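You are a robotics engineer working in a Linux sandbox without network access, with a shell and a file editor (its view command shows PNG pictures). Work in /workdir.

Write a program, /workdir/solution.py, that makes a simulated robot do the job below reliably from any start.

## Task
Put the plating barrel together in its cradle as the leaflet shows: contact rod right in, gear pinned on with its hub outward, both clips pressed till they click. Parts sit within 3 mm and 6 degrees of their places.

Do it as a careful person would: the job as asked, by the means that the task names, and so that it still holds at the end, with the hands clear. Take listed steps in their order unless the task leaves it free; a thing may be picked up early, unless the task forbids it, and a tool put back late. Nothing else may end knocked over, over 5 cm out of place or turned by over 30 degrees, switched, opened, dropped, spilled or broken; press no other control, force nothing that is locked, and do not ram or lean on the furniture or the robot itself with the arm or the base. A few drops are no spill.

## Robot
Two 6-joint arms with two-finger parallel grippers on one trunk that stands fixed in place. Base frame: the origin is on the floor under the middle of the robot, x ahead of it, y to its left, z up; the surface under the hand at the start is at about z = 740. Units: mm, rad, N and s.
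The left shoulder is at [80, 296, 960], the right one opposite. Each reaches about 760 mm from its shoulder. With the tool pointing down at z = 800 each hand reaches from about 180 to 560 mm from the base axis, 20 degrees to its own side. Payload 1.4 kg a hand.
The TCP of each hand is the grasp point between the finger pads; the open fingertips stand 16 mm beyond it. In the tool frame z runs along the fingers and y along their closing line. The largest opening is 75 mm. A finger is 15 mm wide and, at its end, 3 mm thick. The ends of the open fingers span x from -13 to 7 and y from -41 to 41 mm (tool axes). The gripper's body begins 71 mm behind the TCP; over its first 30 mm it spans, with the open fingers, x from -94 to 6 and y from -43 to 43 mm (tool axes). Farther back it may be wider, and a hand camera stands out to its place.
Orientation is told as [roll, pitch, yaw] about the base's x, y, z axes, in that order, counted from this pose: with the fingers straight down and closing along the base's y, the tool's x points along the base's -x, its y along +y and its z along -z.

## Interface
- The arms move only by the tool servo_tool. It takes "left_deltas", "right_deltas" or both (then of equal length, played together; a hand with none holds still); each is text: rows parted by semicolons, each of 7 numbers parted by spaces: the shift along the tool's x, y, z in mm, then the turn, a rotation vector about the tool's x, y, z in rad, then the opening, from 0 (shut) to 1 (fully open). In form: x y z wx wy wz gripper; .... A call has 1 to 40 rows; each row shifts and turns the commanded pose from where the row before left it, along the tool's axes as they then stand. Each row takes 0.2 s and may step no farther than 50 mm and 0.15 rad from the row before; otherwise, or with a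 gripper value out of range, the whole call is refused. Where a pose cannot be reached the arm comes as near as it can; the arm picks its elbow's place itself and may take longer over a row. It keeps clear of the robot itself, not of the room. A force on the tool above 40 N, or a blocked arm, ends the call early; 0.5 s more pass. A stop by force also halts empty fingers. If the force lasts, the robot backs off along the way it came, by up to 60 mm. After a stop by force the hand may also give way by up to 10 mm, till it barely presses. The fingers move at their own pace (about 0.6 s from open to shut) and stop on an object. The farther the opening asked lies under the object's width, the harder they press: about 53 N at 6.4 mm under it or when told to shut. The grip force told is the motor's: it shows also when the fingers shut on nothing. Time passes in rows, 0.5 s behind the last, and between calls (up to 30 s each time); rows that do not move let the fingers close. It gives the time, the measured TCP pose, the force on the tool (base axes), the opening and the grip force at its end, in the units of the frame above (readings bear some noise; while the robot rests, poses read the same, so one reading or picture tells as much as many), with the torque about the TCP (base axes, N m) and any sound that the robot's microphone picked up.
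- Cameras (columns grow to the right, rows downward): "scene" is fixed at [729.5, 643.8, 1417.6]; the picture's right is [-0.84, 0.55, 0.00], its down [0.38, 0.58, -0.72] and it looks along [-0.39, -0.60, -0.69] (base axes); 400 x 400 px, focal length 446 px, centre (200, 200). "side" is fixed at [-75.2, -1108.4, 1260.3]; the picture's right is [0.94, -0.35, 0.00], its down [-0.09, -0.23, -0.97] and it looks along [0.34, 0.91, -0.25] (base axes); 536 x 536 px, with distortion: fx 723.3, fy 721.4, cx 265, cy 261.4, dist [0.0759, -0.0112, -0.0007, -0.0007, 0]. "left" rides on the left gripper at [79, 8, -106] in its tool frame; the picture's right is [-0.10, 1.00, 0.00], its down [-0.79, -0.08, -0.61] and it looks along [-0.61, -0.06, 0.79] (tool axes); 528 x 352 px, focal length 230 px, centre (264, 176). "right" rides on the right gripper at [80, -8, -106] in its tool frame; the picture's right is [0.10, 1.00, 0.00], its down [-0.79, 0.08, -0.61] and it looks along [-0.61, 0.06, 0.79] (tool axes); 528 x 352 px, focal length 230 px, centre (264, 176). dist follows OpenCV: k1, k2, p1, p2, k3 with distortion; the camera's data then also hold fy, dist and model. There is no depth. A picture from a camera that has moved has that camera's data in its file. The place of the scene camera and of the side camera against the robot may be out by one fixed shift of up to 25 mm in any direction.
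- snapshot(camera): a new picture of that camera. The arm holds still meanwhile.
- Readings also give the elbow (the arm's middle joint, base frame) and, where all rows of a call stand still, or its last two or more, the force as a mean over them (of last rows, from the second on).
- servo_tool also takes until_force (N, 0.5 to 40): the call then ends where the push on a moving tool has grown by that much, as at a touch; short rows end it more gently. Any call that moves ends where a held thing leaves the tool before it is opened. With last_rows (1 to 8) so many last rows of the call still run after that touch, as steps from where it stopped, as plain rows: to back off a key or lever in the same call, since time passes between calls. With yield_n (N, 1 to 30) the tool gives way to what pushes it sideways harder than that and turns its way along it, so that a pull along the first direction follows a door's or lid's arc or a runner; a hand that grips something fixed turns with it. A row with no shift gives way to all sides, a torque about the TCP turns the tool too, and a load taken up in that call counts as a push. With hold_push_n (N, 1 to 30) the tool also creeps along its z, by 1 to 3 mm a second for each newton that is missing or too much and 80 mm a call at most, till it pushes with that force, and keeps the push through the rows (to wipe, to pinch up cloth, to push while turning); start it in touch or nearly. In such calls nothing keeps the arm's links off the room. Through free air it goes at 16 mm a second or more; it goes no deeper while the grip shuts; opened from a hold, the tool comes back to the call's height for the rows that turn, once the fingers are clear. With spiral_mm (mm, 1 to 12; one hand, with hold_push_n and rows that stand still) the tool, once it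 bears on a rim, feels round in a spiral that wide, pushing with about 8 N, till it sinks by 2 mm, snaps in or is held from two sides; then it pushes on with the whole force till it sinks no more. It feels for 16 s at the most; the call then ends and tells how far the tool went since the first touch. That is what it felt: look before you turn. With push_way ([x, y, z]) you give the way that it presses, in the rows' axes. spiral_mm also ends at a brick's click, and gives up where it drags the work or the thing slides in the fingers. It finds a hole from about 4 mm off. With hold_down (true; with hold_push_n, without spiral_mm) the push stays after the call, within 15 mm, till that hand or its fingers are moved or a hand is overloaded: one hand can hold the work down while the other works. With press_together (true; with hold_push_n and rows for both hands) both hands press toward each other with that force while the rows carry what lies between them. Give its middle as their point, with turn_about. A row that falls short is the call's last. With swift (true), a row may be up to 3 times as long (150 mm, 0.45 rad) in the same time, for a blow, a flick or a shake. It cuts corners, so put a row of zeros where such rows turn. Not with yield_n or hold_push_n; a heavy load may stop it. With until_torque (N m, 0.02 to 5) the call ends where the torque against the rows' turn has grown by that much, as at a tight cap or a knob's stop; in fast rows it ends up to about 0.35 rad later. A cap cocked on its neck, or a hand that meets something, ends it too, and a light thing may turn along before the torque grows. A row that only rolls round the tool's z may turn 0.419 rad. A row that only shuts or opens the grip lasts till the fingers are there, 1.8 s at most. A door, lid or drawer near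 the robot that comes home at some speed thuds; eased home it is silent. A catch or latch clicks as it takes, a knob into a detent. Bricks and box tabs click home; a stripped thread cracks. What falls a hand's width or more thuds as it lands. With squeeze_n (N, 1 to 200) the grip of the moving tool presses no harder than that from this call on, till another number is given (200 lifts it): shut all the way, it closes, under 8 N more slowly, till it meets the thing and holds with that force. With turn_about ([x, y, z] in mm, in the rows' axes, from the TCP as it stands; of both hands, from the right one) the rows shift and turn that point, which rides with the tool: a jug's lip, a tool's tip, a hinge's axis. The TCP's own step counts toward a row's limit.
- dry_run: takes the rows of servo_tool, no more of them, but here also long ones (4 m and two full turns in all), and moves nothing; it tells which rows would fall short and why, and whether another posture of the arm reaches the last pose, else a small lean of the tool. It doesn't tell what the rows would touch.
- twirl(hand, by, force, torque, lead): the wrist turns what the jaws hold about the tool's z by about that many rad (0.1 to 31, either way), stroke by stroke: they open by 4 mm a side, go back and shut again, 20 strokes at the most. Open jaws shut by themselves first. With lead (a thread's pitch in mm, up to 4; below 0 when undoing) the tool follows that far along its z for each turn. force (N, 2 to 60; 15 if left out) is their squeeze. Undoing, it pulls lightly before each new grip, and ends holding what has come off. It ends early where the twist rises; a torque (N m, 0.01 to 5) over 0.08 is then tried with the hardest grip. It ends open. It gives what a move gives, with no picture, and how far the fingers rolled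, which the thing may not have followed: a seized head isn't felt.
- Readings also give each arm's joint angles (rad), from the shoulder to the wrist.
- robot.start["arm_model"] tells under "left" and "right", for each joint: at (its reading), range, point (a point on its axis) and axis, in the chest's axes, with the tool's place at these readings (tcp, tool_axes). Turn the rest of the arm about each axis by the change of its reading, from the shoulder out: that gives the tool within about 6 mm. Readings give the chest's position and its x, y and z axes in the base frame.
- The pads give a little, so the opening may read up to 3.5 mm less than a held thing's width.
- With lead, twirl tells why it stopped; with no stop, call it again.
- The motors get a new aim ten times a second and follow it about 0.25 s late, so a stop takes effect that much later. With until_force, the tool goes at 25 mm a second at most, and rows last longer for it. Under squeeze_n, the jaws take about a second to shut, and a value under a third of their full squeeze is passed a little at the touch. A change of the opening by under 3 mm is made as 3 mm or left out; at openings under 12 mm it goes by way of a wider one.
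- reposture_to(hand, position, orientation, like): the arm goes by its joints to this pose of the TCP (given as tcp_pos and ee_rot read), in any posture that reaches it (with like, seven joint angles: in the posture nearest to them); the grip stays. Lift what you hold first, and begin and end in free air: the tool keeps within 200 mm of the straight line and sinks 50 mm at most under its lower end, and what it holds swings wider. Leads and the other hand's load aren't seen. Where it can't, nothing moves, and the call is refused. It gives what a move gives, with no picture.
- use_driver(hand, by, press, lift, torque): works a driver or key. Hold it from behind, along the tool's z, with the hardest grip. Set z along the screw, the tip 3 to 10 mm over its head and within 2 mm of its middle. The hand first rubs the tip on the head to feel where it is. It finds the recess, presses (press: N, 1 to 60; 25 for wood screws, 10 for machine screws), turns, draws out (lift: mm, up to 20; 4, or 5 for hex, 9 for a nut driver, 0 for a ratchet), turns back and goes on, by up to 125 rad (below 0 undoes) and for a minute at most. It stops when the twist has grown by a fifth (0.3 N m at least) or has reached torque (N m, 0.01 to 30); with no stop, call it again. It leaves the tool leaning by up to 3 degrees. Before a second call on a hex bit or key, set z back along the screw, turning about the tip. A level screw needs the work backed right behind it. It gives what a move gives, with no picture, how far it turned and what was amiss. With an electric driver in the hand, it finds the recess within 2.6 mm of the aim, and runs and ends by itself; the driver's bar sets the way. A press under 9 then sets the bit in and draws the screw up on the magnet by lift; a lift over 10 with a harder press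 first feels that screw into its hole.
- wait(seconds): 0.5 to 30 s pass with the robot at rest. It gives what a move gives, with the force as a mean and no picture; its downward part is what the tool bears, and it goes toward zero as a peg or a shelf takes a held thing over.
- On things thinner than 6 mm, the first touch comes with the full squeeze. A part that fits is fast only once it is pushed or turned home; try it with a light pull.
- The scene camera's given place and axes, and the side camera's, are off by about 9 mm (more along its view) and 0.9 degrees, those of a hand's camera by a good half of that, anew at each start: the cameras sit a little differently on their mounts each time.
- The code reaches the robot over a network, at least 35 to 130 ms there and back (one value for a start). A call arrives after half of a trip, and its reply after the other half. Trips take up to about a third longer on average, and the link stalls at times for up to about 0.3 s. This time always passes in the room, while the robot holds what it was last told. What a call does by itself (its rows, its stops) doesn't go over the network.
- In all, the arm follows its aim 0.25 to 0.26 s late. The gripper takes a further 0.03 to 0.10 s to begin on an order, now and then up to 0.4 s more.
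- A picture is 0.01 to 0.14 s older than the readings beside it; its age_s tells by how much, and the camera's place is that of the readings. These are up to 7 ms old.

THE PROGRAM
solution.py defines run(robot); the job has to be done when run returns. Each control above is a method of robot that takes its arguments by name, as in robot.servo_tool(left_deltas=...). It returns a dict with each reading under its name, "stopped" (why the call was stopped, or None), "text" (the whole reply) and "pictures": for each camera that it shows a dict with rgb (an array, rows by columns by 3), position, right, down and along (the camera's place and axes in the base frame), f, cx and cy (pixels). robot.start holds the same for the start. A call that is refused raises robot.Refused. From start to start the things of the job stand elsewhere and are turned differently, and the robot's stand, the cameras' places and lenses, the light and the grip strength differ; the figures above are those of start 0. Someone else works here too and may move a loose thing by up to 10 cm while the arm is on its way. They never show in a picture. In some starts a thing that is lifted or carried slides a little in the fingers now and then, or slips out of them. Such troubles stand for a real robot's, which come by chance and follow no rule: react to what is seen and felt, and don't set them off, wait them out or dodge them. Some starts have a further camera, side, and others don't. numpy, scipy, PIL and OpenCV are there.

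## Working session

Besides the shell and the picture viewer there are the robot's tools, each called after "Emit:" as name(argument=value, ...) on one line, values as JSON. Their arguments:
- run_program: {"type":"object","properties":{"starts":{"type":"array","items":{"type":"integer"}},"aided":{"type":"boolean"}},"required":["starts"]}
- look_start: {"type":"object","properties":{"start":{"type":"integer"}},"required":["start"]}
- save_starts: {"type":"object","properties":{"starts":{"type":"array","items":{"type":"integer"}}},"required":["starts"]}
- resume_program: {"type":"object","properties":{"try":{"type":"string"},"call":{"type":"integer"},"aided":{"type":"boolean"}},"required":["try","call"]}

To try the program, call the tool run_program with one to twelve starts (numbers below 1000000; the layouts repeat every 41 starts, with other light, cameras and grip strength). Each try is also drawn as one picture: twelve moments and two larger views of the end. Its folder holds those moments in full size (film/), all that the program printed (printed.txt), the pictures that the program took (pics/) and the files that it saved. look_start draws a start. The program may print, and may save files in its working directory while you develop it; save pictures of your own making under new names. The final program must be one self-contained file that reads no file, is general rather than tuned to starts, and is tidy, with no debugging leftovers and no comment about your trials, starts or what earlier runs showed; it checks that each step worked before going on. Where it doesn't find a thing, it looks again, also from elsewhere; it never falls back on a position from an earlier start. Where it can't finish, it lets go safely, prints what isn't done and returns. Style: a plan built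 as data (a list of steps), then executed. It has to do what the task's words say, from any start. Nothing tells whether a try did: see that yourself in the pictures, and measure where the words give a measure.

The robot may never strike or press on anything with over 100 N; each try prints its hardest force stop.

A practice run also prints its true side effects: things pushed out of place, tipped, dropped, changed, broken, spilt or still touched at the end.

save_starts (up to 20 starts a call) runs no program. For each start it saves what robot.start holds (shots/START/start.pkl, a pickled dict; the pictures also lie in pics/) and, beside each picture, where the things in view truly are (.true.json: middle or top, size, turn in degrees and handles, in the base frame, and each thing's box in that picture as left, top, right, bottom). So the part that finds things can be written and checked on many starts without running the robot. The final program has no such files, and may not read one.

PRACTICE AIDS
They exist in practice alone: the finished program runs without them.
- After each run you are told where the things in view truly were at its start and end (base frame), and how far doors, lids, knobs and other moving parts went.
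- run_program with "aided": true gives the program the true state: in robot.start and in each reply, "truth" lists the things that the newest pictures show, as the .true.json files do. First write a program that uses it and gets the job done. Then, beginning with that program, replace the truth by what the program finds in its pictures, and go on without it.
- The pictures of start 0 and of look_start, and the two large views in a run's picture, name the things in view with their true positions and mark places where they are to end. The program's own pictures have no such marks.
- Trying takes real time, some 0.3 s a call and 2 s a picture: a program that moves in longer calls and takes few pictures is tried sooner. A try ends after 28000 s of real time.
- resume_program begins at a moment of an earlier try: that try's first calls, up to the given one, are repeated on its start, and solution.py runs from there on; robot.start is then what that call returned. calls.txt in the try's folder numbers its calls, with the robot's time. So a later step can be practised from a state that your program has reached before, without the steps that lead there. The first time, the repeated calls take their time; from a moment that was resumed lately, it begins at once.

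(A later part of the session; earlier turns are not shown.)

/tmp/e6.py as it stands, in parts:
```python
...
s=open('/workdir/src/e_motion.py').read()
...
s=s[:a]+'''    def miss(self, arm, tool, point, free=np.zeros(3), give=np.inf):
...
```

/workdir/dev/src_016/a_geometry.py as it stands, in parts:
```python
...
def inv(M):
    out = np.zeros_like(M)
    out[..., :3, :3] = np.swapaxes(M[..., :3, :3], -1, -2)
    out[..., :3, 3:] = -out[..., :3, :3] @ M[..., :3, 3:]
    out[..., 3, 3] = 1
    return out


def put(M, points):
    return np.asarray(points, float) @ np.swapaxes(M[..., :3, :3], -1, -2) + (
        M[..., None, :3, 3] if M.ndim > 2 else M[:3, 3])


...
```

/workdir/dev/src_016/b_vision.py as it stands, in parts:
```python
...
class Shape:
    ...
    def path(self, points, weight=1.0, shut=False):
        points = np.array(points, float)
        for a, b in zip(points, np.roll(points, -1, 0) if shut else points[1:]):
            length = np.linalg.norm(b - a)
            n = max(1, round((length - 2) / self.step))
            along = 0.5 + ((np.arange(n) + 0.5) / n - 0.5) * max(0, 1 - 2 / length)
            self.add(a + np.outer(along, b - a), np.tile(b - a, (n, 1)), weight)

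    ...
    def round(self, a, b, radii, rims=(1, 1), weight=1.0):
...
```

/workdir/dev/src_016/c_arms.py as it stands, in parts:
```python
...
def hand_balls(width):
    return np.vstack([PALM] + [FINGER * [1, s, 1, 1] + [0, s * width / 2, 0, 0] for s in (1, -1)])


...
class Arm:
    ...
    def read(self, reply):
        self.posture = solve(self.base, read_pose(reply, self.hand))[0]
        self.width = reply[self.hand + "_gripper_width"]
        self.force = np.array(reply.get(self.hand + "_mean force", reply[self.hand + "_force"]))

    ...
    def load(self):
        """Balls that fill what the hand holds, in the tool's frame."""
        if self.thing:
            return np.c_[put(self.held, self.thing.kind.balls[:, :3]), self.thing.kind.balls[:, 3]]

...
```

```bash
cd /workdir && export OMP_NUM_THREADS=1 && cat > dev/tr.py <<'E'
import sys,pickle,numpy as np
run=sys.argv[1];a,b=int(sys.argv[2]),int(sys.argv[3]);names=sys.argv[4:]
L=pickle.load(open(f'runs/{run}/log.pkl','rb'))['log']
last={}
for i,(n,kw,r) in enumerate(L):
    if a<=i<=b and n=='snapshot':
        o=[]
        for t in r.get('truth') or []:
            if any(x in t['name'] for x in names): o.append('%s %s y%s t%s'%(t['name'].split()[-1],t['centre'],t.get('yaw'),t.get('tilt')))
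        print(i,kw['camera'][0],' | '.join(o))
E
python dev/tr.py 016_start25 355 660 door drum | cut -c1-230; echo; python dev/tr.py 016_start25 1420 1520 door drum | cut -c1-230; sed -n '/STEP 4/,/STEP 5/p' runs/016_start25/trace.txt | cut -c1-260
```

```text
359 r door [547.0, 0.0, 867.0] y-90.0 t0 | clip [535.0, -217.0, 755.0] y-148.0 t0 | clip [519.0, -288.0, 755.0] y140.0 t0 | drum [546.0, -12.0, 814.0] y-90.0 t0
361 r door [547.0, 0.0, 867.0] y-90.0 t0 | clip [535.0, -217.0, 755.0] y-148.0 t0 | clip [519.0, -288.0, 755.0] y140.0 t0 | drum [546.0, -12.0, 814.0] y-90.0 t0
363 r door [547.0, 0.0, 867.0] y-90.0 t0 | clip [535.0, -217.0, 755.0] y-148.0 t0 | clip [519.0, -288.0, 755.0] y140.0 t0 | drum [546.0, -12.0, 814.0] y-90.0 t0
376 r door [547.0, 0.0, 867.0] y-90.0 t0 | clip [535.0, -217.0, 755.0] y-148.0 t0 | clip [540.0, -43.0, 891.0] y90.0 t0 | drum [546.0, -12.0, 814.0] y-90.0 t0
380 r door [547.0, 0.0, 867.0] y-90.0 t0 | clip [535.0, -217.0, 755.0] y-148.0 t0 | clip [546.0, -45.0, 888.0] y90.0 t1 | drum [546.0, -12.0, 814.0] y-90.0 t0
406 r door [546.0, 0.0, 867.0] y-90.0 t0 | clip [535.0, -217.0, 755.0] y-148.0 t0 | clip [546.0, -44.0, 871.0] y90.0 t0 | drum [546.0, -12.0, 814.0] y-90.0 t0
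422 r door [546.0, 1.0, 867.0] y-91.0 t0 | clip [535.0, -217.0, 755.0] y-148.0 t0 | clip [545.0, -41.0, 871.0] y90.0 t2 | drum [546.0, -12.0, 814.0] y-90.0 t0
439 r door [544.0, 1.0, 867.0] y-91.0 t0 | clip [535.0, -217.0, 755.0] y-148.0 t0 | clip [544.0, -41.0, 872.0] y90.0 t1 | drum [545.0, -12.0, 814.0] y-91.0 t0
460 r door [544.0, 0.0, 867.0] y-91.0 t0 | clip [535.0, -217.0, 755.0] y-148.0 t0 | clip [544.0, -43.0, 870.0] y89.0 t1 | drum [545.0, -13.0, 814.0] y-91.0 t0
476 r door [544.0, 1.0, 867.0] y-91.0 t0 | clip [535.0, -217.0, 755.0] y-148.0 t0 | clip [543.0, -44.0, 870.0] y89.0 t1 | drum [544.0, -12.0, 814.0] y-91.0 t0
494 r door [545.0, 1.0, 867.0] y-91.0 t0 | clip [535.0, -217.0, 755.0] y-148.0 t0 | clip [539.0, -42.0, 894.0] y89.0 t1 | drum [545.0, -12.0, 814.0] y-91.0 t0
496 l door [545.0, 1.0, 867.0] y-91.0 t0 | clip [535.0, -217.0, 755.0] y-148.0 t0 | clip [540.0, -42.0, 895.0] y89.0 t1 | drum [545.0, -12.0, 814.0] y-91.0 t0
499 l door [545.0, 1.0, 867.0] y-91.0 t0 | clip [535.0, -217.0, 755.0] y-148.0 t0 | clip [540.0, -42.0, 896.0] y89.0 t1 | drum [545.0, -12.0, 814.0] y-91.0 t0
509 r door [545.0, 1.0, 867.0] y-91.0 t0 | clip [535.0, -217.0, 755.0] y-148.0 t0 | clip [544.0, -44.0, 870.0] y89.0 t0 | drum [545.0, -12.0, 814.0] y-91.0 t0
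524 r door [545.0, 1.0, 867.0] y-91.0 t0 | clip [535.0, -217.0, 755.0] y-148.0 t0 | clip [544.0, -44.0, 870.0] y89.0 t0 | drum [545.0, -12.0, 814.0] y-91.0 t0
537 r door [545.0, 1.0, 867.0] y-91.0 t0 | clip [535.0, -217.0, 755.0] y-148.0 t0 | clip [544.0, -44.0, 871.0] y89.0 t1 | drum [545.0, -12.0, 814.0] y-91.0 t0
556 r door [545.0, 1.0, 867.0] y-91.0 t0 | clip [535.0, -217.0, 755.0] y-148.0 t0 | clip [545.0, -45.0, 869.0] y88.0 t1 | drum [545.0, -13.0, 814.0] y-91.0 t0
572 r door [545.0, 1.0, 867.0] y-91.0 t0 | clip [535.0, -217.0, 755.0] y-148.0 t0 | clip [544.0, -45.0, 868.0] y89.0 t1 | drum [545.0, -12.0, 814.0] y-91.0 t0
592 r door [545.0, 1.0, 867.0] y-91.0 t0 | clip [535.0, -217.0, 755.0] y-148.0 t0 | clip [544.0, -43.0, 871.0] y88.0 t1 | drum [545.0, -13.0, 814.0] y-91.0 t0
607 r door [545.0, 1.0, 867.0] y-91.0 t0 | clip [535.0, -217.0, 755.0] y-148.0 t0 | clip [544.0, -45.0, 868.0] y88.0 t2 | drum [545.0, -12.0, 814.0] y-91.0 t0
631 r door [544.0, -1.0, 867.0] y-91.0 t0 | clip [535.0, -217.0, 755.0] y-148.0 t0 | clip [544.0, -47.0, 871.0] y88.0 t2 | drum [545.0, -13.0, 814.0] y-91.0 t0
645 r door [546.0, -1.0, 867.0] y-90.0 t0 | clip [535.0, -217.0, 755.0] y-148.0 t0 | clip [545.0, -47.0, 891.0] y88.0 t2 | drum [546.0, -14.0, 814.0] y-90.0 t0
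647 l door [546.0, -1.0, 867.0] y-90.0 t0 | clip [535.0, -217.0, 755.0] y-148.0 t0 | clip [545.0, -47.0, 892.0] y88.0 t2 | drum [546.0, -14.0, 814.0] y-90.0 t0
649 l door [546.0, -1.0, 867.0] y-90.0 t0 | clip [535.0, -217.0, 755.0] y-148.0 t0 | clip [544.0, -47.0, 892.0] y88.0 t2 | drum [546.0, -14.0, 814.0] y-90.0 t0

1429 r door [545.0, 0.0, 867.0] y-91.0 t0 | clip [529.0, -232.0, 755.0] y-150.0 t0 | clip [545.0, -44.0, 888.0] y90.0 t1 | drum [545.0, -12.0, 814.0] y-91.0 t0
1433 r door [545.0, 0.0, 867.0] y-91.0 t0 | clip [529.0, -232.0, 755.0] y-150.0 t0 | clip [547.0, -44.0, 886.0] y90.0 t1 | drum [545.0, -12.0, 814.0] y-91.0 t0
1459 r door [546.0, 0.0, 867.0] y-91.0 t0 | clip [529.0, -232.0, 755.0] y-150.0 t0 | clip [545.0, -45.0, 868.0] y89.0 t1 | drum [545.0, -14.0, 814.0] y-90.0 t0
1476 r door [546.0, 0.0, 867.0] y-90.0 t0 | clip [529.0, -232.0, 755.0] y-150.0 t0 | clip [546.0, -46.0, 867.0] y90.0 t0 | drum [546.0, -14.0, 814.0] y-90.0 t0
1478 r door [546.0, 0.0, 867.0] y-90.0 t0 | clip [529.0, -232.0, 755.0] y-150.0 t0 | clip [546.0, -46.0, 867.0] y90.0 t0 | drum [546.0, -14.0, 814.0] y-90.0 t0
1491 r door [546.0, 0.0, 867.0] y-90.0 t0 | clip [548.0, 44.0, 886.0] y-91.0 t1 | clip [546.0, -46.0, 867.0] y90.0 t0 | drum [546.0, -14.0, 814.0] y-90.0 t0
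1493 l door [546.0, 0.0, 867.0] y-90.0 t0 | clip [548.0, 44.0, 886.0] y-91.0 t1 | clip [546.0, -46.0, 867.0] y90.0 t0 | drum [546.0, -14.0, 814.0] y-90.0 t0
1495 l door [546.0, 0.0, 867.0] y-90.0 t0 | clip [547.0, 45.0, 887.0] y-91.0 t1 | clip [546.0, -46.0, 867.0] y90.0 t0 | drum [546.0, -14.0, 814.0] y-90.0 t0
1506 r door [546.0, 0.0, 867.0] y-90.0 t0 | clip [546.0, 47.0, 874.0] y-90.0 t1 | clip [546.0, -46.0, 867.0] y90.0 t0 | drum [546.0, -14.0, 814.0] y-90.0 t0
319  568s STEP 4 door onto the collar
322  582s locate door 0.58 [-130 2 -55] [-0.   0.7 -0.4]
322  582s choose right direct merit 0.6 width 32 lean 36 spot cpu 52
325  600s  pregrasp q 0.51 [-1.8 -0.6 -0.1][-0.3 -0.4 0.4] [-1.6 -0.3 -0.5]
332  608s  lower -0.1 miss [-0.3 -0.8 0.1] F [-2 -2 3]
333  609s  grip 0 -> 31.2
337  617s   move 19:17.3[-2.4 -0.1]F-1 x2 aside [0.0 0.0 0.0] trim [3.0 -0.3 1.8]
338  617s  drum 0.55/144  mouth [2.8 -0.6 1.8] [0.1 -0.3 -0.2]
338  617s  measured False ERR [0.1 -0.3 3.2]
340  624s  drum 0.70/159  mouth [-0.5 -1.3 0.9] [-0.2 0.2 -0.1]
342  627s  drum 0.61/175  mouth [-0.3 -0.9 1.1] [-0.1 -0.2 -0.2]
343  632s  watch 0.53/165[-0.2 0.9 0.3] 0.47/209[-0.5 0.8 0.2] tip [1.1 0.1 -1.1] turn [0.3 -0.5 -0.5] ERR [-0.9 0.7 0.2]
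348  637s   move 11:8.8[0.2 0.4]F-2 x5 aside [0.0 0.0 0.0] trim [3.2 -0.0 0.6]
352  641s  advance True 8:6.9[0.0 -0.3]F-1 6:3.1[-0.9 -1.2]F-1 4:2.7[-0.1 0.1]F0 1:1.3[0.1 -0.3]F-1
355  644s  push True -2:-0.4[-0.5 -0.1]F4 -6:-1.4[-0.4 -0.5]F4 -10:-2.1[-0.2 -0.9]F8
357  646s  grip 51 -> 51.0
360  650s  drum 0.45/84  mouth [2.3 0.7 1.9] [-0.0 0.6 -0.1]
360  650s inspect True q 0.46 [0.4 -1.0 -0.8] [0.4 -0.0 0.4] [([2.0, 0.0, 59.0], -90.0, 0)]
360  650s STEP 5 clip at the gear's end
```

```bash
cd /workdir && export OMP_NUM_THREADS=1 && cat dev/env.py dev/rp.py | head -60; cat > dev/t40.py <<'E'
import sys,glob,pickle,re
sys.path.insert(0,'dev')
from env import *
for run in sorted(glob.glob('runs/01[456]_start*')):
    try: D=pickle.load(open(run+'/log.pkl','rb'))
    except Exception: continue
    T=open(run+'/trace.txt').read().split('\n')
    on=False;res=[]
    notes={n['pic']:n for n in D['notes'] if n['tag']=='snap'}
    last=None
    for l in T:
        if 'STEP 5' in l: on=True
        if not on: continue
        if ' choose ' in l: print(run[5:],l[10:70],end=' ');first=True;k=0
        if ' push ' in l:
            n=int(l.split()[0]);s=notes[max(p for p in notes if p<n)]
            if s['held'] is None: continue
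            B=hand_balls(s['width']);P=put(inv(s['held']),B[:,:3]);low=P[np.argmin(P[:,2]-B[:,3])]
            k+=1
            if first or 'True' in l: print('\n    push',k,l.split()[3],'lowest finger pt',low.round(1),l.split()[-1][-5:],end='');first=False
        if 'grip' in l and '-> 3' in l or 'TROUBLE' in l: print()
E
python dev/t40.py
```

```text
import glob,pickle,sys,time,os
for f in sorted(glob.glob('/workdir/src/*.py')): exec(compile(open(f).read(),f,'exec'))
np.set_printoptions(suppress=True,precision=2,linewidth=200)
def draw(pic,items,sc=3,crop=None,gain=1.0):
    im=cv2.resize((255*(pic.rgb[...,::-1]/255)**(1/gain)).astype(np.uint8),None,fx=sc,fy=sc,interpolation=cv2.INTER_CUBIC)
    for U,col in items:
        for u in U: cv2.circle(im,tuple(np.round(((u+.5)*sc-.5)*16).astype(int)),12,col,-1,cv2.LINE_AA,4)
    if crop is not None: im=im[int(max(0,crop[1])*sc):int(crop[3]*sc),int(max(0,crop[0])*sc):int(crop[2]*sc)]
    return im
def tile(ims,cols,path='/workdir/v/m.png',labels=None):
    H=max(i.shape[0] for i in ims);W=max(i.shape[1] for i in ims);rows=(len(ims)+cols-1)//cols
    M=np.zeros((rows*H,cols*W,3),np.uint8)
    for k,i in enumerate(ims):
        M[k//cols*H:k//cols*H+i.shape[0],k%cols*W:k%cols*W+i.shape[1]]=i
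        if labels: cv2.putText(M,str(labels[k]),(k%cols*W+3,k//cols*H+14),0,0.5,(0,255,255),1)
    cv2.imwrite(path,M)
# replay: rebuilds the assembler's state at a logged picture
exec(open('/workdir/dev/env.py').read())
_L={}
def load(d):
    if d not in _L: _L[d]=pickle.load(open((d if '/' in d else '/workdir/runs/'+d)+'/log.pkl','rb'))
    return _L[d]
class Dummy:
    def __init__(s,start): s.start=start
def state(d,i):
    L=load(d);snaps={n['pic']:n for n in L['notes'] if n.get('tag')=='snap'};i=max(k for k in snaps if k<=i);n=snaps[i]
    A=Assembler(Dummy(L['start']));A.drum=n['drum'];A.fixtures.pop('unknown')
    for h in HANDS:
        m=[x for k,x in snaps.items() if x['hand']==h];m=([x for x in m if x['pic']>=i] or m[-1:])[0] if h!=n['hand'] else n
        a=A.arms[h];a.errors,a.mount,a.cast=m['errors'],m['mount'],m['cast'];a.read([r for _,_,r in L['log'][:i+1] if 'left_ee_rot' in r][-1]);a.told=a.posture;a.opening=a.width
    for t,(k,p,tr,st) in zip(A.things,n['things']): t.pose,t.trust,t.state=p,tr,st
    sh={'drum':DRUM,'jig':JIG,'leaflet':LEAFLET,'baffle holder':BAFFLE.holder,'contact rod holder':ROD.holder}
    for k,v in n['fixtures'].items():
        if k in sh: A.fixtures[k]=(sh[k],v)
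    a=A.arms[n['hand']]
    if n['held'] is not None: a.held=n['held'];a.thing=[t for t in A.things if t.state=='held'][0]
    for st,t in zip(PLAN,A.things):
        if t.state=='placed': A.done[st]=t
    return A,Sight(a,L['log'][i][2]['pictures'][n['hand']])
def v(x,n=1): return '['+' '.join('%.*f'%(n,a) for a in x)+']'
def dd(A,B): x=untwist(inv(A)@B);return v(x[:3])+v(x[3:]/DEG)
def outl(g,shape,pose,covers=()): return g.picture.outline(shape,inv(g.camera)@pose,covers)[1]
def around(U,size,ratio=.8):
    c=(U.min(0)+U.max(0))/2;x0=int(np.clip(c[0]-size/2,0,528-size));h=min(352,int(size*ratio));y0=int(np.clip(c[1]-h/2,0,352-h));return (x0,y0,x0+size,y0+h)
014_start26 choose right direct merit 1.1 width 16 lean 30 spot cpu 89 
    push 1 True lowest finger pt [10.8  1.   2.8] ]F18*014_start26 choose left direct merit 0.6 width 16 lean 41 spot cpu 92 
    push 1 True lowest finger pt [-10.7   0.2   2.9] ]F14*014_start35 choose right direct merit 2.0 width 14 lean 12 spot cpu 147 
    push 1 False lowest finger pt [-5.8  9.1  0.1] 2]F29
014_start35 choose right direct merit 2.0 width 14 lean 13 spot cpu 161 
    push 1 False lowest finger pt [-6.6  9.  -1.4] 8]F26
    push 10 True lowest finger pt [-6.4 -9.6 -0.2] ]F18*014_start35 choose right direct merit 1.3 width 16 lean 29 spot cpu 168 
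    push 1 False lowest finger pt [10.8  0.   4.9] 1]F24
    push 3 True lowest finger pt [10.7 -0.3  4.6] ]F16*014_start8 choose right direct merit 1.8 width 16 lean 18 spot cpu 78 
    push 1 True lowest finger pt [10.9  3.2  2.9] ]F17*014_start8 choose left direct merit 1.9 width 16 lean 13 spot cpu 82 
    push 1 False lowest finger pt [11.  -0.   2.7] 8]F28
    push 3 True lowest finger pt [10.9  0.2  2.2] ]F17*015_start1 choose left direct merit 1.0 width 16 lean 24 spot cpu 68 
    push 1 True lowest finger pt [-10.6   3.6   4. ] ]F16*
015_start1 choose right detour merit 2.5 width 16 lean 12 spot cpu 75 
015_start1 choose right detour merit 2.5 width 16 lean 17 spot cpu 80 
015_start1 choose right detour merit 2.5 width 16 lean 11 spot cpu 85 
015_start1 choose right detour merit 2.5 width 16 lean 12 spot cpu 90 
015_start1 choose right detour merit 2.5 width 16 lean 12 spot cpu 96 
015_start1 choose right detour merit 2.5 width 16 lean 12 spot cpu 101 
015_start1 choose right detour merit 2.5 width 16 lean 18 spot cpu 105 
015_start1 choose right detour merit 2.5 width 16 lean 11 spot cpu 110 
015_start14 choose right direct merit 2.1 width 14 lean 12 spot cpu 70 
    push 1 True lowest finger pt [-5.2  8.9  1.5] ]F15*
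015_start14 choose right direct merit 1.6 width 14 lean 24 spot cpu 73 
    push 1 True lowest finger pt [-3.2  8.8  0.9] ]F14*
015_start2 choose right direct merit 1.7 width 14 lean 12 spot cpu 73 
    push 1 False lowest finger pt [8.3 9.7 4.4] 5]F25
    push 8 True lowest finger pt [6.5 9.7 1.4] ]F18*
015_start2 choose right direct merit 1.6 width 14 lean 24 spot cpu 84 
    push 1 True lowest finger pt [-2.5  9.2  1.6] ]F14*
015_start3 choose left direct merit 2.0 width 14 lean 11 spot cpu 48 
    push 1 True lowest finger pt [6.7 9.1 2.2] ]F15*
015_start3 choose left direct merit 0.9 width 14 lean 29 spot cpu 51 
    push 1 True lowest finger pt [ 1.5 -8.5  1.9] ]F19*
015_start5 choose right direct merit 2.1 width 14 lean 11 spot cpu 52 
    push 1 False lowest finger pt [7.8 9.1 1.1] 1]F26
    push 2 True lowest finger pt [ 5.8 10.5  0.8] ]F17*
015_start5 choose right direct merit 1.6 width 16 lean 24 spot cpu 69 
    push 1 None lowest finger pt [10.8  2.7  3.2] 7]F16

015_start5 choose right direct merit 1.6 width 16 lean 24 spot cpu 74 
    push 1 True lowest finger pt [10.8  2.7  3.2] ]F15*
015_start9 choose right direct merit 1.2 width 14 lean 31 spot cpu 58 
    push 1 True lowest finger pt [-1.1 -9.1  0.6] ]F14*
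015_start9 choose right detour merit 0.7 width 16 lean 24 spot cpu 64 
015_start9 choose left direct merit 0.7 width 14 lean 36 spot cpu 67 
    push 1 True lowest finger pt [1.5 9.1 4.6] ]F17*
016_start1 choose left direct merit 1.3 width 16 lean 24 spot cpu 71 
    push 1 True lowest finger pt [-10.7   2.8   3.5] ]F13*
016_start1 choose right detour merit 2.3 width 16 lean 12 spot cpu 76 
016_start1 choose left direct merit 2.1 width 14 lean 12 spot cpu 78 
    push 1 True lowest finger pt [6.4 9.2 2.2] ]F16*
016_start10 choose left direct merit 0.9 width 14 lean 30 spot cpu 67 
    push 1 True lowest finger pt [ 2.9 -8.4  6. ] ]F18*
016_start10 choose right detour merit 2.2 width 16 lean 12 spot cpu 72 
016_start10 choose left direct merit 1.8 width 14 lean 18 spot cpu 75 
    push 1 True lowest finger pt [ 4.6 -8.6  3.6] ]F14*
016_start19 choose right direct merit 1.6 width 14 lean 24 spot cpu 81 
    push 1 True lowest finger pt [ 4.1 -9.   0.9] ]F17*
016_start19 choose right direct merit 1.0 width 14 lean 37 spot cpu 84 
    push 1 True lowest finger pt [-0.6  9.   1.1] ]F16*
016_start22 choose left direct merit 1.6 width 14 lean 24 spot cpu 68 
    push 1 True lowest finger pt [-3.6 -9.1  2. ] ]F15*
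016_start22 choose left direct merit 2.1 width 14 lean 12 spot cpu 72 
    push 1 False lowest finger pt [ 9.8 -8.9 -0.6] 6]F25

016_start22 choose left direct merit 1.9 width 16 lean 18 spot cpu 95 
    push 1 True lowest finger pt [-10.7   1.8   5.5] ]F14*
016_start25 choose right direct merit 1.2 width 14 lean 30 spot cpu 56 
    push 1 False lowest finger pt [-2.4  8.6  1.4] 9]F23

016_start25 choose right direct merit 1.2 width 14 lean 30 spot cpu 78 
    push 1 False lowest finger pt [ 2.7 -8.9 -2.6] 7]F25

016_start25  choose right direct merit 0.8 width 14 lean 30 spot cpu 101 
    push 1 True lowest finger pt [-1.3  8.8  1. ] ]F19*
016_start25  choose right direct merit 0.4 width 14 lean 47 spot cpu 104 
    push 1 True lowest finger pt [-0.2 -8.8  2.7] ]F17*
016_start5 choose right direct merit 2.1 width 14 lean 11 spot cpu 57 
    push 1 True lowest finger pt [ 6.9 -8.2  1.5] ]F16*
016_start5 choose right direct merit 1.6 width 16 lean 24 spot cpu 60 
    push 1 False lowest finger pt [10.9  4.5  2.7] 5]F24
    push 6 True lowest finger pt [-11.    3.9   3.5] ]F16*
016_start6 choose left direct merit 2.1 width 14 lean 12 spot cpu 74 
    push 1 True lowest finger pt [5.9 9.  2.5] ]F12*
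016_start6 choose left direct merit 2.1 width 16 lean 12 spot cpu 78 
    push 1 True lowest finger pt [-10.9   3.9   4.7] ]F18*
016_start7 choose right direct merit 2.0 width 14 lean 12 spot cpu 88 
    push 1 True lowest finger pt [-6.2  8.6  2.8] ]F17*
016_start7 choose right direct merit 1.3 width 14 lean 24 spot cpu 91 
    push 1 True lowest finger pt [ 3.1 -8.8  1.8] ]F12*
```

```bash
cd /workdir && sed -n '/STEP 6/,$p' runs/016_start5/trace.txt | cut -c1-250;  python dev/tr.py 016_start5 420 660 door | cut -c1-230|tail -12; sed -n '/STEP 6/,$p' runs/014_start8/trace.txt | cut -c1-250 | head -30
```

```text
327  617s STEP 6 clip at the rod's end
329  623s locate clip 0.41 [48 -192 -53] [ 2.3 -0.8  0.4]
329  623s choose right direct merit 1.6 width 16 lean 24 spot cpu 60
331  628s  pregrasp q 0.41 [1.0 0.3 -0.0][-0.2 -0.1 0.8] [2.3 0.2 0.4]
338  636s  lower -0.3 miss [0.2 -0.2 0.3] F [-2 -1 3]
339  637s  grip 0 -> 17.0
343  649s   move 25:23.9[-0.2 -1.5]F-2 x2 aside [0.0 0.0 0.0] trim [0.3 1.6 1.6]
344  649s  held 0.47 tip [-0.0 0.1 -0.2] turn [-0.2 0.3 0.4] w 17.0 
344  649s  drum 0.48/43 ribs 4.6 mouth [0.6 4.0 1.6] [0.1 -0.0 0.1]
344  649s  measured False ERR [0.2 -2.3 1.5]
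346  656s  drum 0.52/128 ribs 1.0 mouth [-0.1 1.0 -0.1] [0.3 0.0 0.2]
348  663s  drum 0.67/76 ribs 0.6 mouth [0.3 0.2 1.1] [-0.2 -0.1 -0.4]
349  670s  watch 0.35/63[-0.9 0.2 0.3] 0.44/123[-0.2 0.9 0.3] tip [0.6 1.9 0.5] turn [-0.0 -0.4 -0.7] ERR [0.6 -1.4 -1.0]
353  674s   move 17:17.3[0.2 0.7]F1 x4 aside [0.0 0.0 0.0] trim [0.3 2.4 2.5]
360  681s  advance True 15:16.0[0.5 1.3]F-0 12:14.3[-0.3 0.8]F0 10:11.1[0.0 0.1]F-0 7:8.3[-0.3 -0.6]F0 5:5.9[0.6 -0.5]F1 2:4.1[0.3 0.2]F0 -0:1.1[0.7 -0.2]F1
361  681s  held 0.44 tip [1.2 0.2 0.2] turn [-0.1 1.1 -0.1] w 16.8 
361  681s  drum 0.37/30 ribs 3.7 mouth [1.4 3.9 1.0] [0.0 -0.3 -0.0]
361  681s  measured False ERR [0.8 -2.6 0.7]
367  687s  advance True 2:3.5[0.2 -0.8]F1 -1:2.2[0.1 -0.8]F3 -4:1.7[-0.2 -0.5]F4
373  693s  push False 4:3.9[-0.2 -0.6]F0 -7:0.6[-1.0 0.0]F7 -10:-0.5[-1.7 0.9]F12 -14:-1.2[-1.6 1.3]F15 -18:-1.8[-2.0 1.9]F18 -21:-2.6[-1.7 2.1]F21 -24:-3.7[-1.9 2.5]F24
375  696s   move 6:11.0[0.2 0.8]F1 x2 aside [0.0 1.4 0.0] trim [-0.9 -1.1 2.8]
376  697s  advance False 3:9.2[-0.6 -0.5]F2
378  699s   move 6:6.8[-0.4 -1.1]F-1 x2 aside [0.0 -1.4 0.0] trim [-0.3 -0.8 2.8]
380  701s  advance True 3:6.6[-1.3 -0.4]F-0 0:1.7[-0.6 -1.0]F1
381  701s  held 0.44 tip [0.5 0.0 -0.3] turn [-0.0 1.2 -0.0] w 16.8 
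381  701s  drum 0.35/22 ribs 4.9 mouth [-0.0 4.9 0.0] [0.0 0.0 0.0]
381  701s  measured False ERR [1.8 -3.7 1.7]
388  708s  advance True 1:3.1[0.8 0.6]F-0 -1:1.7[-0.6 1.8]F7
394  714s  push False 4:4.8[0.3 1.2]F1 -5:0.7[-1.2 2.3]F12 -8:-0.1[-1.2 2.8]F10 -12:-0.7[-0.9 2.8]F15 -15:-1.3[-1.0 3.4]F19 -19:-2.3[-1.3 3.9]F22 -22:-3.3[-1.4 4.4]F26
396  716s   move 6:7.6[-0.8 1.4]F-1 x2 aside [1.4 0.0 0.0] trim [-0.8 -0.6 -1.0]
399  719s  advance True 3:5.7[-1.5 0.2]F-0 0:4.1[-1.1 0.1]F2 -2:1.6[-2.1 0.5]F7
400  719s  held 0.54 tip [0.3 -0.0 -0.1] turn [0.0 0.7 -0.0] w 16.8 
400  719s  drum 0.29/22 ribs 4.3 mouth [-0.0 4.3 0.0] [0.0 0.0 0.0]
400  719s  measured False ERR [0.5 -3.0 -0.4]
407  727s  advance True 1:3.3[0.0 -0.8]F2 -1:2.0[-0.3 -0.8]F3
413  733s  push False 4:4.9[1.0 0.2]F-1 -5:1.1[-1.9 0.5]F7 -8:0.6[-2.1 0.8]F10 -12:-0.2[-2.1 1.1]F14 -15:-1.1[-2.0 1.0]F18 -19:-1.9[-1.7 1.5]F20 -22:-3.0[-1.6 1.9]F24
415  735s   move 6:8.2[0.4 1.3]F2 x2 aside [-1.4 0.0 0.0] trim [-1.1 -1.6 1.4]
417  737s  advance True 3:6.3[0.8 0.4]F1 0:2.9[2.0 -0.7]F1
418  737s  held 0.54 tip [0.1 0.0 -0.0] turn [-0.0 0.4 -0.0] w 16.8 
418  737s  drum 0.16/106 ribs 4.7 mouth [-0.0 4.7 0.0] [0.0 0.0 0.0]
418  737s  measured False ERR [1.4 -3.2 0.9]
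425  745s  advance True 2:2.9[-0.0 0.1]F3 -1:2.4[0.2 0.1]F5 -4:1.9[-0.1 0.2]F6
431  751s  push False 4:4.2[0.3 -0.1]F0 -7:0.5[-0.1 0.7]F12 -10:-0.4[-0.6 1.4]F13 -14:-1.4[-0.7 2.0]F18 -18:-1.8[-0.5 2.2]F21 -21:-2.7[-0.9 2.9]F23 -24:-4.7[-1.5 2.8]F27
432  753s   move 21:24.1[1.7 4.0]F-1 x1 aside [-1.4 0.0 0.0] trim [0.0 0.0 0.0]
434  755s   move 25:23.7[-0.7 -0.8]F-0 x2 aside [0.0 0.0 0.0] trim [-0.5 -1.7 -1.8]
435  755s  held 0.57 tip [0.1 0.0 -0.0] turn [-0.0 0.1 0.1] w 16.8 
435  755s  drum 0.56/38 ribs 2.6 mouth [0.7 3.3 1.3] [0.2 0.0 -0.0]
435  755s  measured False ERR [-0.4 -2.4 0.4]
437  762s  drum 0.60/116 ribs 0.6 mouth [0.2 0.7 -0.3] [0.0 0.0 -0.0]
439  772s  drum 0.68/87 ribs 1.0 mouth [-0.8 0.7 0.9] [0.0 0.3 -0.4]
440  780s  watch 0.34/58[-0.9 0.2 0.4] 0.49/95[0.2 0.9 0.5] tip [0.2 2.2 0.1] turn [2.2 0.1 -0.3] ERR [-0.2 -0.8 -0.5]
445  784s   move 17:15.4[-0.6 -1.0]F-1 x5 aside [0.0 0.0 0.0] trim [-0.8 -1.8 -2.6]
451  790s  advance True 15:14.4[-0.8 -2.0]F1 12:12.2[-1.5 -1.8]F0 10:9.7[0.4 -0.6]F1 7:5.7[0.6 -0.6]F-1 5:4.5[0.4 0.2]F2 2:3.1[-0.3 0.3]F2
452  790s  held 0.52 tip [1.0 -0.0 -0.0] turn [0.0 1.1 -0.3] w 16.8 
452  790s  drum 0.37/21 ribs 3.0 mouth [-0.0 3.0 0.0] [0.0 0.0 0.0]
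452  790s  measured False ERR [-0.3 -1.2 -0.6]
459  798s  advance True -0:3.0[0.3 3.2]F1 -3:1.9[0.8 2.8]F1
465  804s  push False 4:6.4[0.6 2.8]F-2 -6:0.6[0.4 3.2]F6 -10:0.2[-0.6 4.2]F11 -13:-0.7[-0.9 5.0]F15 -17:-1.2[-0.9 5.7]F16 -20:-2.1[-0.9 6.0]F20 -24:-3.3[-0.8 6.2]F24
467  806s   move 6:11.2[-0.5 2.1]F-1 x2 aside [0.0 1.4 0.0] trim [-1.5 -1.9 3.3]
468  807s  advance False 3:9.6[-1.3 0.4]F2
470  809s   move 6:7.9[-0.7 1.2]F1 x2 aside [0.0 -1.4 0.0] trim [-1.8 -2.6 3.3]
472  811s  advance True 3:5.9[-0.6 0.2]F1 0:2.5[-0.2 -0.7]F0
473  811s  held 0.47 tip [0.3 -0.0 -0.2] turn [0.0 0.7 -0.0] w 16.8 
473  811s  drum 0.39/36 ribs 0.0 mouth [-2.9 -0.1 -1.0] [0.0 -0.2 0.3]
473  811s  measured False ERR [2.8 0.9 1.6]
481  820s  advance True 1:4.6[0.5 0.5]F-0 -2:3.3[0.7 1.9]F1 -4:1.5[1.2 1.3]F5
484  823s  push True 4:5.2[1.0 -0.2]F-2 -8:0.7[0.8 1.9]F10 -11:-0.5[0.5 2.2]F12 -15:-1.9[0.6 1.9]F16*
486  825s  grip 37 -> 37.0
434 r door [395.0, 52.0, 867.0] y-90.0 t0 | clip [395.0, 6.0, 867.0] y90.0 t0 | clip [394.0, 99.0, 889.0] y-90.0 t3
436 l door [395.0, 52.0, 867.0] y-90.0 t0 | clip [395.0, 6.0, 867.0] y90.0 t0 | clip [394.0, 99.0, 890.0] y-90.0 t3
438 l door [395.0, 52.0, 867.0] y-90.0 t0 | clip [395.0, 6.0, 867.0] y90.0 t0 | clip [394.0, 99.0, 890.0] y-90.0 t3
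451 r door [396.0, 52.0, 867.0] y-90.0 t0 | clip [395.0, 6.0, 867.0] y90.0 t0 | clip [396.0, 97.0, 872.0] y-89.0 t1
472 r door [395.0, 51.0, 867.0] y-90.0 t0 | clip [395.0, 5.0, 867.0] y91.0 t0 | clip [395.0, 95.0, 869.0] y-90.0 t2
483  822s STEP 6 clip at the rod's end
489  835s locate clip 0.48 [-154 -174 -54] [-0.8  0.5 -0.6]
489  835s choose left direct merit 1.9 width 16 lean 13 spot cpu 82
493  853s  pregrasp q 0.53 [-0.1 3.0 0.3][0.1 0.0 0.0] [-3.7 -0.3 -0.3]
500  861s  lower 0.1 miss [0.6 -0.6 -0.1] F [1 -2 4]
501  862s  grip 0 -> 16.9
505  874s   move 25:26.3[-1.0 -0.2]F-2 x2 aside [0.0 0.0 0.0] trim [2.8 0.5 -2.1]
506  874s  held 0.61 tip [3.7 -0.0 -2.1] turn [0.9 1.6 0.4] w 16.9
506  874s  drum 0.58/117 door 0.40 mouth [1.0 1.4 -0.8] [0.2 0.2 -0.3]
509  878s   move 19:18.5[0.2 0.5]F-0 x3 aside [0.0 0.0 0.0] trim [2.4 -0.3 -0.5]
510  878s  drum 0.58/122 door 0.38 mouth [1.4 1.2 0.2] [-0.1 0.1 -0.2]
511  879s   move 17:17.3[-0.1 0.4]F-1 x1 aside [0.0 0.0 0.0] trim [2.4 -0.3 -0.5]
517  886s  advance True 15:13.7[-1.2 2.1]F1 12:13.0[0.7 -0.5]F1 10:8.6[-0.6 0.6]F1 7:6.9[-1.1 0.3]F1 4:5.2[-0.9 -0.1]F0 2:3.9[-1.2 -0.1]F2
524  893s  push False -2:1.6[-0.6 1.0]F2 -5:1.1[-0.8 0.8]F9 -9:-0.0[-1.3 0.2]F14 -12:-0.6[-0.8 1.3]F17 -16:-1.8[-1.2 1.0]F23 -19:-3.7[-3.0 1.0]F26 -23:-6.4[-3.3 1.8]F28
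525  894s   move 8:8.8[0.9 -2.0]F-2 x1 aside [0.0 0.0 0.0] trim [2.7 -1.3 -0.5]
526  894s  held 0.58 tip [0.3 -0.3 -0.4] turn [0.7 0.5 -0.3] w 16.9
528  897s   move 6:5.4[-1.1 -1.4]F0 x2 aside [0.0 1.7 0.0] trim [3.0 -0.7 -0.5]
530  899s  advance True 4:4.6[-1.1 -2.3]F1 1:2.5[-0.8 -1.4]F4
536  905s  push False -2:1.6[-1.0 -1.6]F7 -6:0.9[-0.6 -1.1]F10 -10:0.4[-0.9 -1.2]F15 -13:-0.5[-0.9 -0.5]F21 -16:-1.7[-1.9 -1.3]F25 -20:-3.9[-2.9 -0.1]F27
537  907s   move 8:8.4[0.8 -1.9]F-1 x1 aside [0.0 1.7 0.0] trim [3.2 -0.4 -0.5]
538  907s  held 0.59 tip [0.2 -0.1 -0.2] turn [0.4 0.0 0.2] w 16.9
540  909s   move 6:7.4[0.1 -0.4]F-1 x2 aside [0.0 -1.7 0.0] trim [4.1 -0.5 -0.5]
543  912s  advance True 4:6.2[0.2 -0.5]F-1 1:4.7[-0.8 -0.2]F3 -2:1.1[-0.9 -1.0]F2
546  916s  push True -5:-0.3[-0.2 -0.1]F6 -8:-1.0[-0.6 -0.3]F13 -12:-2.5[-1.1 -0.5]F17*
548  918s  grip 24 -> 23.9
```

```bash
cd /workdir && for s in 1 5 6 7 10 19 22 25; do echo "== $s"; awk '/STEP/{if(name)print name, $1-n0" calls", f" fails", w" watch", p" press", tr; name=$5" "$6; n0=$1;f=0;w=0;p=0;tr=""} /advance False|push False|line False/{f++} / watch /{w++} / press/{p++} /TROUBLE/{tr=tr" | "$0} /detour/{tr=tr" detour"} END{print name, $1-n0" calls", f" fails", w" watch", p" press", tr}' runs/016_start$s/trace.txt | cut -c1-250; done
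```

```text
== 1
baffle into 113 calls 0 fails 1 watch 0 press  |  58  165s TROUBLE Trouble('no free way for the right arm')
contact rod 70 calls 0 fails 1 watch 1 press 
gear onto 40 calls 0 fails 1 watch 0 press 
pin through 44 calls 0 fails 0 watch 0 press 
door onto 39 calls 0 fails 1 watch 0 press 
clip at 41 calls 0 fails 0 watch 0 press 
clip at 71 calls 0 fails 0 watch 0 press  detour
== 5
baffle into 71 calls 1 fails 1 watch 0 press 
contact rod 59 calls 0 fails 1 watch 0 press 
gear onto 43 calls 0 fails 1 watch 0 press 
pin through 36 calls 0 fails 0 watch 0 press 
door onto 36 calls 0 fails 1 watch 0 press 
clip at 44 calls 0 fails 0 watch 0 press 
clip at 159 calls 7 fails 2 watch 0 press 
== 6
baffle into 85 calls 1 fails 1 watch 1 press 
contact rod 60 calls 0 fails 1 watch 0 press 
gear onto 60 calls 0 fails 1 watch 0 press  | 195  376s TROUBLE Trouble('the fingers missed the gear')
pin through 70 calls 0 fails 0 watch 0 press  detour
door onto 40 calls 0 fails 1 watch 0 press 
clip at 41 calls 0 fails 0 watch 0 press 
clip at 44 calls 0 fails 0 watch 0 press 
== 7
baffle into 404 calls 37 fails 6 watch 0 press  | 232  391s TROUBLE Trouble('the baffle would not go in')
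contact rod 96 calls 5 fails 2 watch 0 press 
gear onto 39 calls 0 fails 0 watch 0 press 
pin through 64 calls 0 fails 0 watch 0 press  detour
door onto 38 calls 0 fails 1 watch 0 press 
clip at 45 calls 0 fails 0 watch 0 press 
clip at 44 calls 0 fails 0 watch 0 press 
== 10
baffle into 95 calls 7 fails 1 watch 0 press 
contact rod 69 calls 0 fails 1 watch 1 press 
gear onto 43 calls 0 fails 1 watch 0 press 
pin through 106 calls 5 fails 1 watch 0 press  detour
door onto 38 calls 0 fails 1 watch 0 press 
clip at 48 calls 0 fails 0 watch 0 press 
clip at 98 calls 5 fails 0 watch 0 press  detour
== 19
baffle into 202 calls 18 fails 3 watch 0 press 
contact rod 65 calls 0 fails 1 watch 1 press 
gear onto 41 calls 0 fails 0 watch 0 press 
pin through 68 calls 0 fails 0 watch 0 press  detour
door onto 69 calls 0 fails 1 watch 0 press  detour
clip at 49 calls 0 fails 0 watch 0 press 
clip at 43 calls 0 fails 0 watch 0 press 
== 22
baffle into 77 calls 2 fails 1 watch 0 press 
contact rod 73 calls 0 fails 1 watch 1 press 
gear onto 47 calls 1 fails 1 watch 0 press 
pin through 65 calls 0 fails 0 watch 0 press  detour
door onto 50 calls 1 fails 1 watch 0 press 
clip at 45 calls 0 fails 0 watch 0 press 
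clip at 537 calls 27 fails 3 watch 0 press  | 874 1243s TROUBLE Trouble('the clip would not go in')
== 25
baffle into 97 calls 4 fails 1 watch 1 press 
contact rod 68 calls 0 fails 1 watch 1 press 
gear onto 41 calls 0 fails 0 watch 0 press 
pin through 72 calls 0 fails 0 watch 0 press  detour
door onto 41 calls 0 fails 1 watch 0 press 
clip at 1115 calls 63 fails 4 watch 0 press  | 889 1216s TROUBLE Trouble('the clip would not go in') | 1395 1754s TROUBLE Trouble('the clip would not go in')
clip at 41 calls 0 fails 1 watch 0 press 
```

```bash
cd /workdir && sed -n '/STEP 0/,/STEP 1/p' runs/016_start19/trace.txt | cut -c1-260 | head -90
```

```text
 44  143s STEP 0 baffle into its slot
 47  156s locate baffle 0.81 [-122 129 -23] [-2.1 -0.3  0.4]
 47  156s choose right direct merit 2.0 width 4 lean 36 spot cpu 27
 50  171s  pregrasp q 0.51 [-7.4 1.8 -0.0][0.1 -0.0 2.9] [-9.5  1.5  0.4]
 57  179s  lower 0.2 miss [-0.9 -0.9 -0.2] F [-1 0 1]
 58  180s  grip 0 -> 3.1
 62  189s   move 102:105.1[2.8 0.9]F-1 x2 aside [0.0 0.0 0.0] trim [1.5 1.9 2.4]
 63  189s  drum 0.60/153  mouth [-0.8 1.7 0.3] [0.1 0.2 0.2]
 63  189s  measured False ERR [-9.0 -5.7 -1.7]
 65  194s  drum 0.59/197  mouth [-1.1 -1.1 -0.0] [0.0 0.1 -0.1]
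 67  199s  drum 0.57/151  mouth [-0.6 -1.0 0.3] [0.1 -0.2 -0.3]
 68  206s  watch 0.89/74[-0.4 0.8 0.4] 0.68/104[0.1 1.0 0.3] tip [8.9 5.1 0.9] turn [-0.1 0.5 -0.4] ERR [0.2 -0.5 -0.8]
 70  209s   move 94:93.5[0.2 -0.3]F0 x2 aside [0.0 0.0 0.0] trim [2.3 2.4 4.2]
 75  214s  advance True 91:91.1[-0.8 -0.7]F1 89:89.9[0.3 -0.0]F0 86:87.8[0.6 0.2]F0 84:84.4[0.2 -0.2]F-1 81:83.3[0.3 0.7]F2
 78  217s   move 85:86.4[0.8 0.3]F-1 x3 aside [0.0 0.0 0.0] trim [2.2 1.6 3.8]
 81  221s   move 85:87.8[4.0 2.2]F2 x3 aside [0.0 0.0 0.0] trim [0.8 -1.2 -2.1]
 84  226s   move 85:87.1[6.4 3.1]F6 x3 aside [0.0 0.0 0.0] trim [-3.8 -7.1 -5.5]
 85  226s  drum 0.46/245  mouth [0.6 -1.5 -0.7] [-0.1 0.3 -0.2]
 85  226s  measured False ERR [0.2 -0.1 -0.3]
 89  230s   move 85:88.0[5.7 4.1]F7 x4 aside [2.6 0.0 0.0] trim [-8.8 -9.0 -9.0]
 90  231s  advance False 83:87.2[6.2 3.5]F10
 92  233s   move 93:85.4[-5.1 -5.0]F-1 x2 aside [4.1 0.0 0.0] trim [-4.6 -5.0 -9.0]
 93  234s  advance False 90:83.2[-5.2 -6.0]F3
 95  236s   move 89:82.7[-3.5 -4.5]F1 x2 aside [5.5 0.0 0.0] trim [-2.1 -1.5 -9.0]
 96  238s  advance False 86:82.0[-3.3 -5.1]F6
 98  240s   move 89:82.4[-1.2 -4.3]F7 x2 aside [2.6 0.0 0.0] trim [-1.6 0.3 -9.0]
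 99  241s  advance False 86:82.0[-1.6 -3.9]F9
101  243s   move 89:82.4[-2.9 -3.7]F7 x2 aside [4.1 2.4 0.0] trim [-0.5 3.2 -9.0]
102  244s  advance False 86:81.6[-2.7 -4.2]F11
104  246s   move 89:82.4[-1.4 -1.0]F7 x2 aside [4.1 -2.4 0.0] trim [0.5 3.5 -9.0]
108  250s  advance False 86:82.0[-1.6 -0.7]F9 84:81.5[-1.8 -0.8]F13 81:80.7[-1.7 -0.6]F13 79:80.0[-1.7 -0.9]F16
110  252s   move 89:82.5[-3.4 -2.8]F9 x2 aside [6.7 0.0 0.0] trim [2.6 5.1 -9.0]
111  253s  advance False 86:81.8[-3.8 -2.4]F12
113  256s   move 89:82.4[0.1 -0.3]F3 x2 aside [1.4 0.0 0.0] trim [1.9 5.8 -9.0]
116  259s  advance False 86:81.9[-0.1 -0.2]F10 84:81.1[0.2 -1.3]F12 81:80.4[0.4 -1.5]F16
117  260s   move 98:96.7[3.0 1.3]F-3 x1 aside [1.4 0.0 0.0] trim [0.0 0.0 0.0]
119  264s   move 102:102.1[-0.0 -0.1]F-2 x2 aside [0.0 0.0 0.0] trim [2.0 1.3 2.8]
120  264s  drum 0.66/191  mouth [2.2 0.7 1.3] [0.2 0.2 -0.0]
120  264s  measured False ERR [0.6 0.1 -0.4]
122  270s  drum 0.63/159  mouth [0.4 -0.7 0.7] [-0.0 0.0 -0.1]
124  278s  drum 0.53/224  mouth [-0.6 -0.4 -1.2] [-0.0 0.2 -0.1]
125  285s  watch 0.69/101[-0.2 0.9 0.3] 0.75/96[-0.7 0.4 0.6] tip [0.7 0.4 1.7] turn [0.1 0.0 -0.2] ERR [0.3 0.5 0.2]
130  290s   move 94:93.1[0.7 0.5]F1 x5 aside [0.0 0.0 0.0] trim [-0.1 0.7 1.5]
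135  295s  advance True 91:90.3[-2.0 -0.8]F1 89:90.1[-0.8 -1.2]F0 86:89.5[0.8 0.3]F2 84:87.2[0.6 1.3]F2 81:83.1[-1.2 -0.3]F1
136  297s   move 85:84.8[0.6 0.5]F-1 x1 aside [0.0 0.0 0.0] trim [0.8 1.1 1.5]
139  301s   move 85:87.2[3.6 1.9]F6 x3 aside [0.0 0.0 0.0] trim [-0.8 -2.7 -3.0]
142  305s   move 85:86.9[4.1 1.0]F4 x3 aside [0.0 0.0 0.0] trim [-3.7 -6.0 -5.7]
143  305s  drum 0.45/246  mouth [1.0 -0.1 -0.4] [-0.1 0.2 -0.2]
143  305s  measured False ERR [1.4 -0.8 1.3]
147  310s   move 85:88.4[4.1 0.9]F9 x4 aside [3.1 0.0 0.0] trim [-8.1 -7.7 -9.0]
148  311s  advance False 83:88.0[4.2 0.8]F13
150  313s   move 93:90.2[-2.5 -2.9]F3 x2 aside [4.5 0.0 0.0] trim [-7.2 -4.7 -9.0]
153  316s  advance False 91:89.9[-2.5 -2.6]F5 88:89.2[-1.2 -3.3]F12 86:88.8[0.4 -1.9]F10
155  318s   move 93:90.5[0.9 -0.3]F6 x2 aside [1.6 0.0 0.0] trim [-5.9 -1.5 -9.0]
158  321s  advance False 91:89.7[0.7 -0.3]F8 88:89.0[1.7 -1.3]F10 86:88.7[1.6 -0.5]F10
160  324s   move 93:90.5[-1.6 -1.1]F-0 x2 aside [3.1 2.4 0.0] trim [-6.3 0.0 -8.9]
163  326s  advance False 91:90.0[-2.0 -1.1]F5 88:89.1[-1.3 -1.5]F8 86:88.6[1.7 -0.3]F10
165  329s   move 93:90.2[2.8 2.8]F4 x2 aside [3.1 -2.4 0.0] trim [-6.1 -0.9 -8.9]
168  332s  advance False 91:89.7[3.0 2.7]F7 88:89.2[2.9 2.5]F3 86:88.9[2.9 2.6]F8
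170  334s   move 93:90.3[-3.3 -1.2]F1 x2 aside [5.7 0.0 0.0] trim [-7.0 -2.6 -8.8]
173  337s  advance False 91:90.1[-3.6 -1.2]F5 88:89.3[-1.1 -0.6]F7 86:88.9[1.0 0.1]F12
175  339s   move 93:90.7[2.4 1.1]F3 x2 aside [0.4 0.0 0.0] trim [-7.3 -2.6 -8.9]
178  342s  advance False 91:90.2[2.0 1.2]F5 88:89.2[2.0 1.0]F8 86:88.9[3.2 0.3]F9
179  343s   move 98:100.5[2.4 -0.1]F-2 x1 aside [0.4 0.0 0.0] trim [0.0 0.0 0.0]
181  348s   move 102:101.4[-2.2 -0.6]F-0 x2 aside [0.0 0.0 0.0] trim [1.6 1.9 2.0]
182  348s  drum 0.66/193  mouth [1.1 1.6 1.1] [0.3 0.2 0.2]
182  348s  measured False ERR [1.0 0.2 1.4]
184  353s  drum 0.57/205  mouth [0.2 -0.1 -1.1] [-0.0 -0.0 -0.1]
186  362s  drum 0.43/286  mouth [-0.3 0.5 -1.3] [-0.5 -0.1 -0.8]
187  368s  watch 0.68/98[-0.6 0.7 0.3] 0.80/72[-0.9 0.3 0.2] tip [-0.1 0.2 0.5] turn [0.2 0.2 0.5] ERR [0.1 -0.8 -0.2]
192  373s   move 94:93.6[0.6 0.3]F-1 x5 aside [0.0 0.0 0.0] trim [3.1 2.2 0.2]
197  378s  advance True 91:92.9[0.4 0.4]F1 89:91.0[0.3 0.8]F1 86:87.6[0.2 -0.1]F1 84:86.2[0.6 1.2]F3 81:83.1[0.3 -0.1]F1
200  381s   move 85:85.4[1.7 0.8]F-2 x3 aside [0.0 0.0 0.0] trim [1.9 0.1 0.1]
203  386s   move 85:83.5[-0.6 -0.9]F-1 x3 aside [0.0 0.0 0.0] trim [1.6 -0.3 0.9]
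206  390s   move 85:86.7[0.7 0.4]F-0 x3 aside [0.0 0.0 0.0] trim [1.6 -1.8 -1.5]
207  390s  drum 0.47/249  mouth [1.6 0.4 0.3] [-0.0 0.2 -0.2]
207  390s  measured False ERR [0.4 -0.1 1.4]
209  393s   move 85:84.8[0.9 -0.5]F-1 x2 aside [0.7 0.0 0.0] trim [1.7 -1.2 -1.5]
212  396s  advance False 83:84.4[0.2 -0.3]F1 80:82.5[1.3 -2.7]F8 78:82.0[1.1 -2.4]F6
214  398s   move 87:86.7[-0.4 -2.0]F-2 x2 aside [2.2 0.0 0.0] trim [1.5 0.7 -1.5]
220  404s  advance False 85:85.8[-0.5 -2.2]F2 82:82.9[-0.8 -2.0]F3 80:80.9[-0.5 -1.5]F3 77:79.0[-0.8 -0.6]F2 75:76.5[-0.5 -0.4]F7 72:75.7[-0.3 -0.7]F9
222  406s   move 81:79.3[-1.5 -0.5]F-0 x2 aside [3.6 0.0 0.0] trim [2.7 1.5 -1.5]
225  409s  advance False 79:77.8[-1.9 -0.5]F2 76:76.5[-1.7 -0.7]F7 74:75.8[-1.6 -0.6]F10
227  411s   move 81:77.6[1.0 0.6]F-0 x2 aside [0.7 0.0 0.0] trim [2.2 1.0 -1.5]
239  423s  advance True 79:77.0[0.8 0.6]F4 76:76.8[0.5 0.7]F6 74:75.8[1.0 -0.1]F9 71:72.5[0.4 -0.5]F1 69:70.0[0.2 -0.4]F2 61:61.5[-0.1 -0.6]F1 53:53.7[-0.2 -0.3]F1 45:45.4[0.1 -0.5]F1 37:37.6[-0.2 -0.4]F1 29:29.5[-0.4 0.2]F2 21:21.6[-0.0 -0.6]F2 18:19.6[0.1 -0
240  423s  drum 0.44/307  mouth [1.2 -0.5 0.3] [0.3 -0.1 0.0]
240  423s  in line True [1.2 0.4 63.5]
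242  425s  grip 23 -> 23.1
246  441s  drum 0.60/160  mouth [-0.5 -1.0 -1.1] [-0.3 0.1 -0.5]
246  441s inspect True q 0.52 [-0.9 -0.5 -0.2] [0.2 0.0 -0.5] [([0.0, 0.0, 4.0], -84.0, 90)]
```

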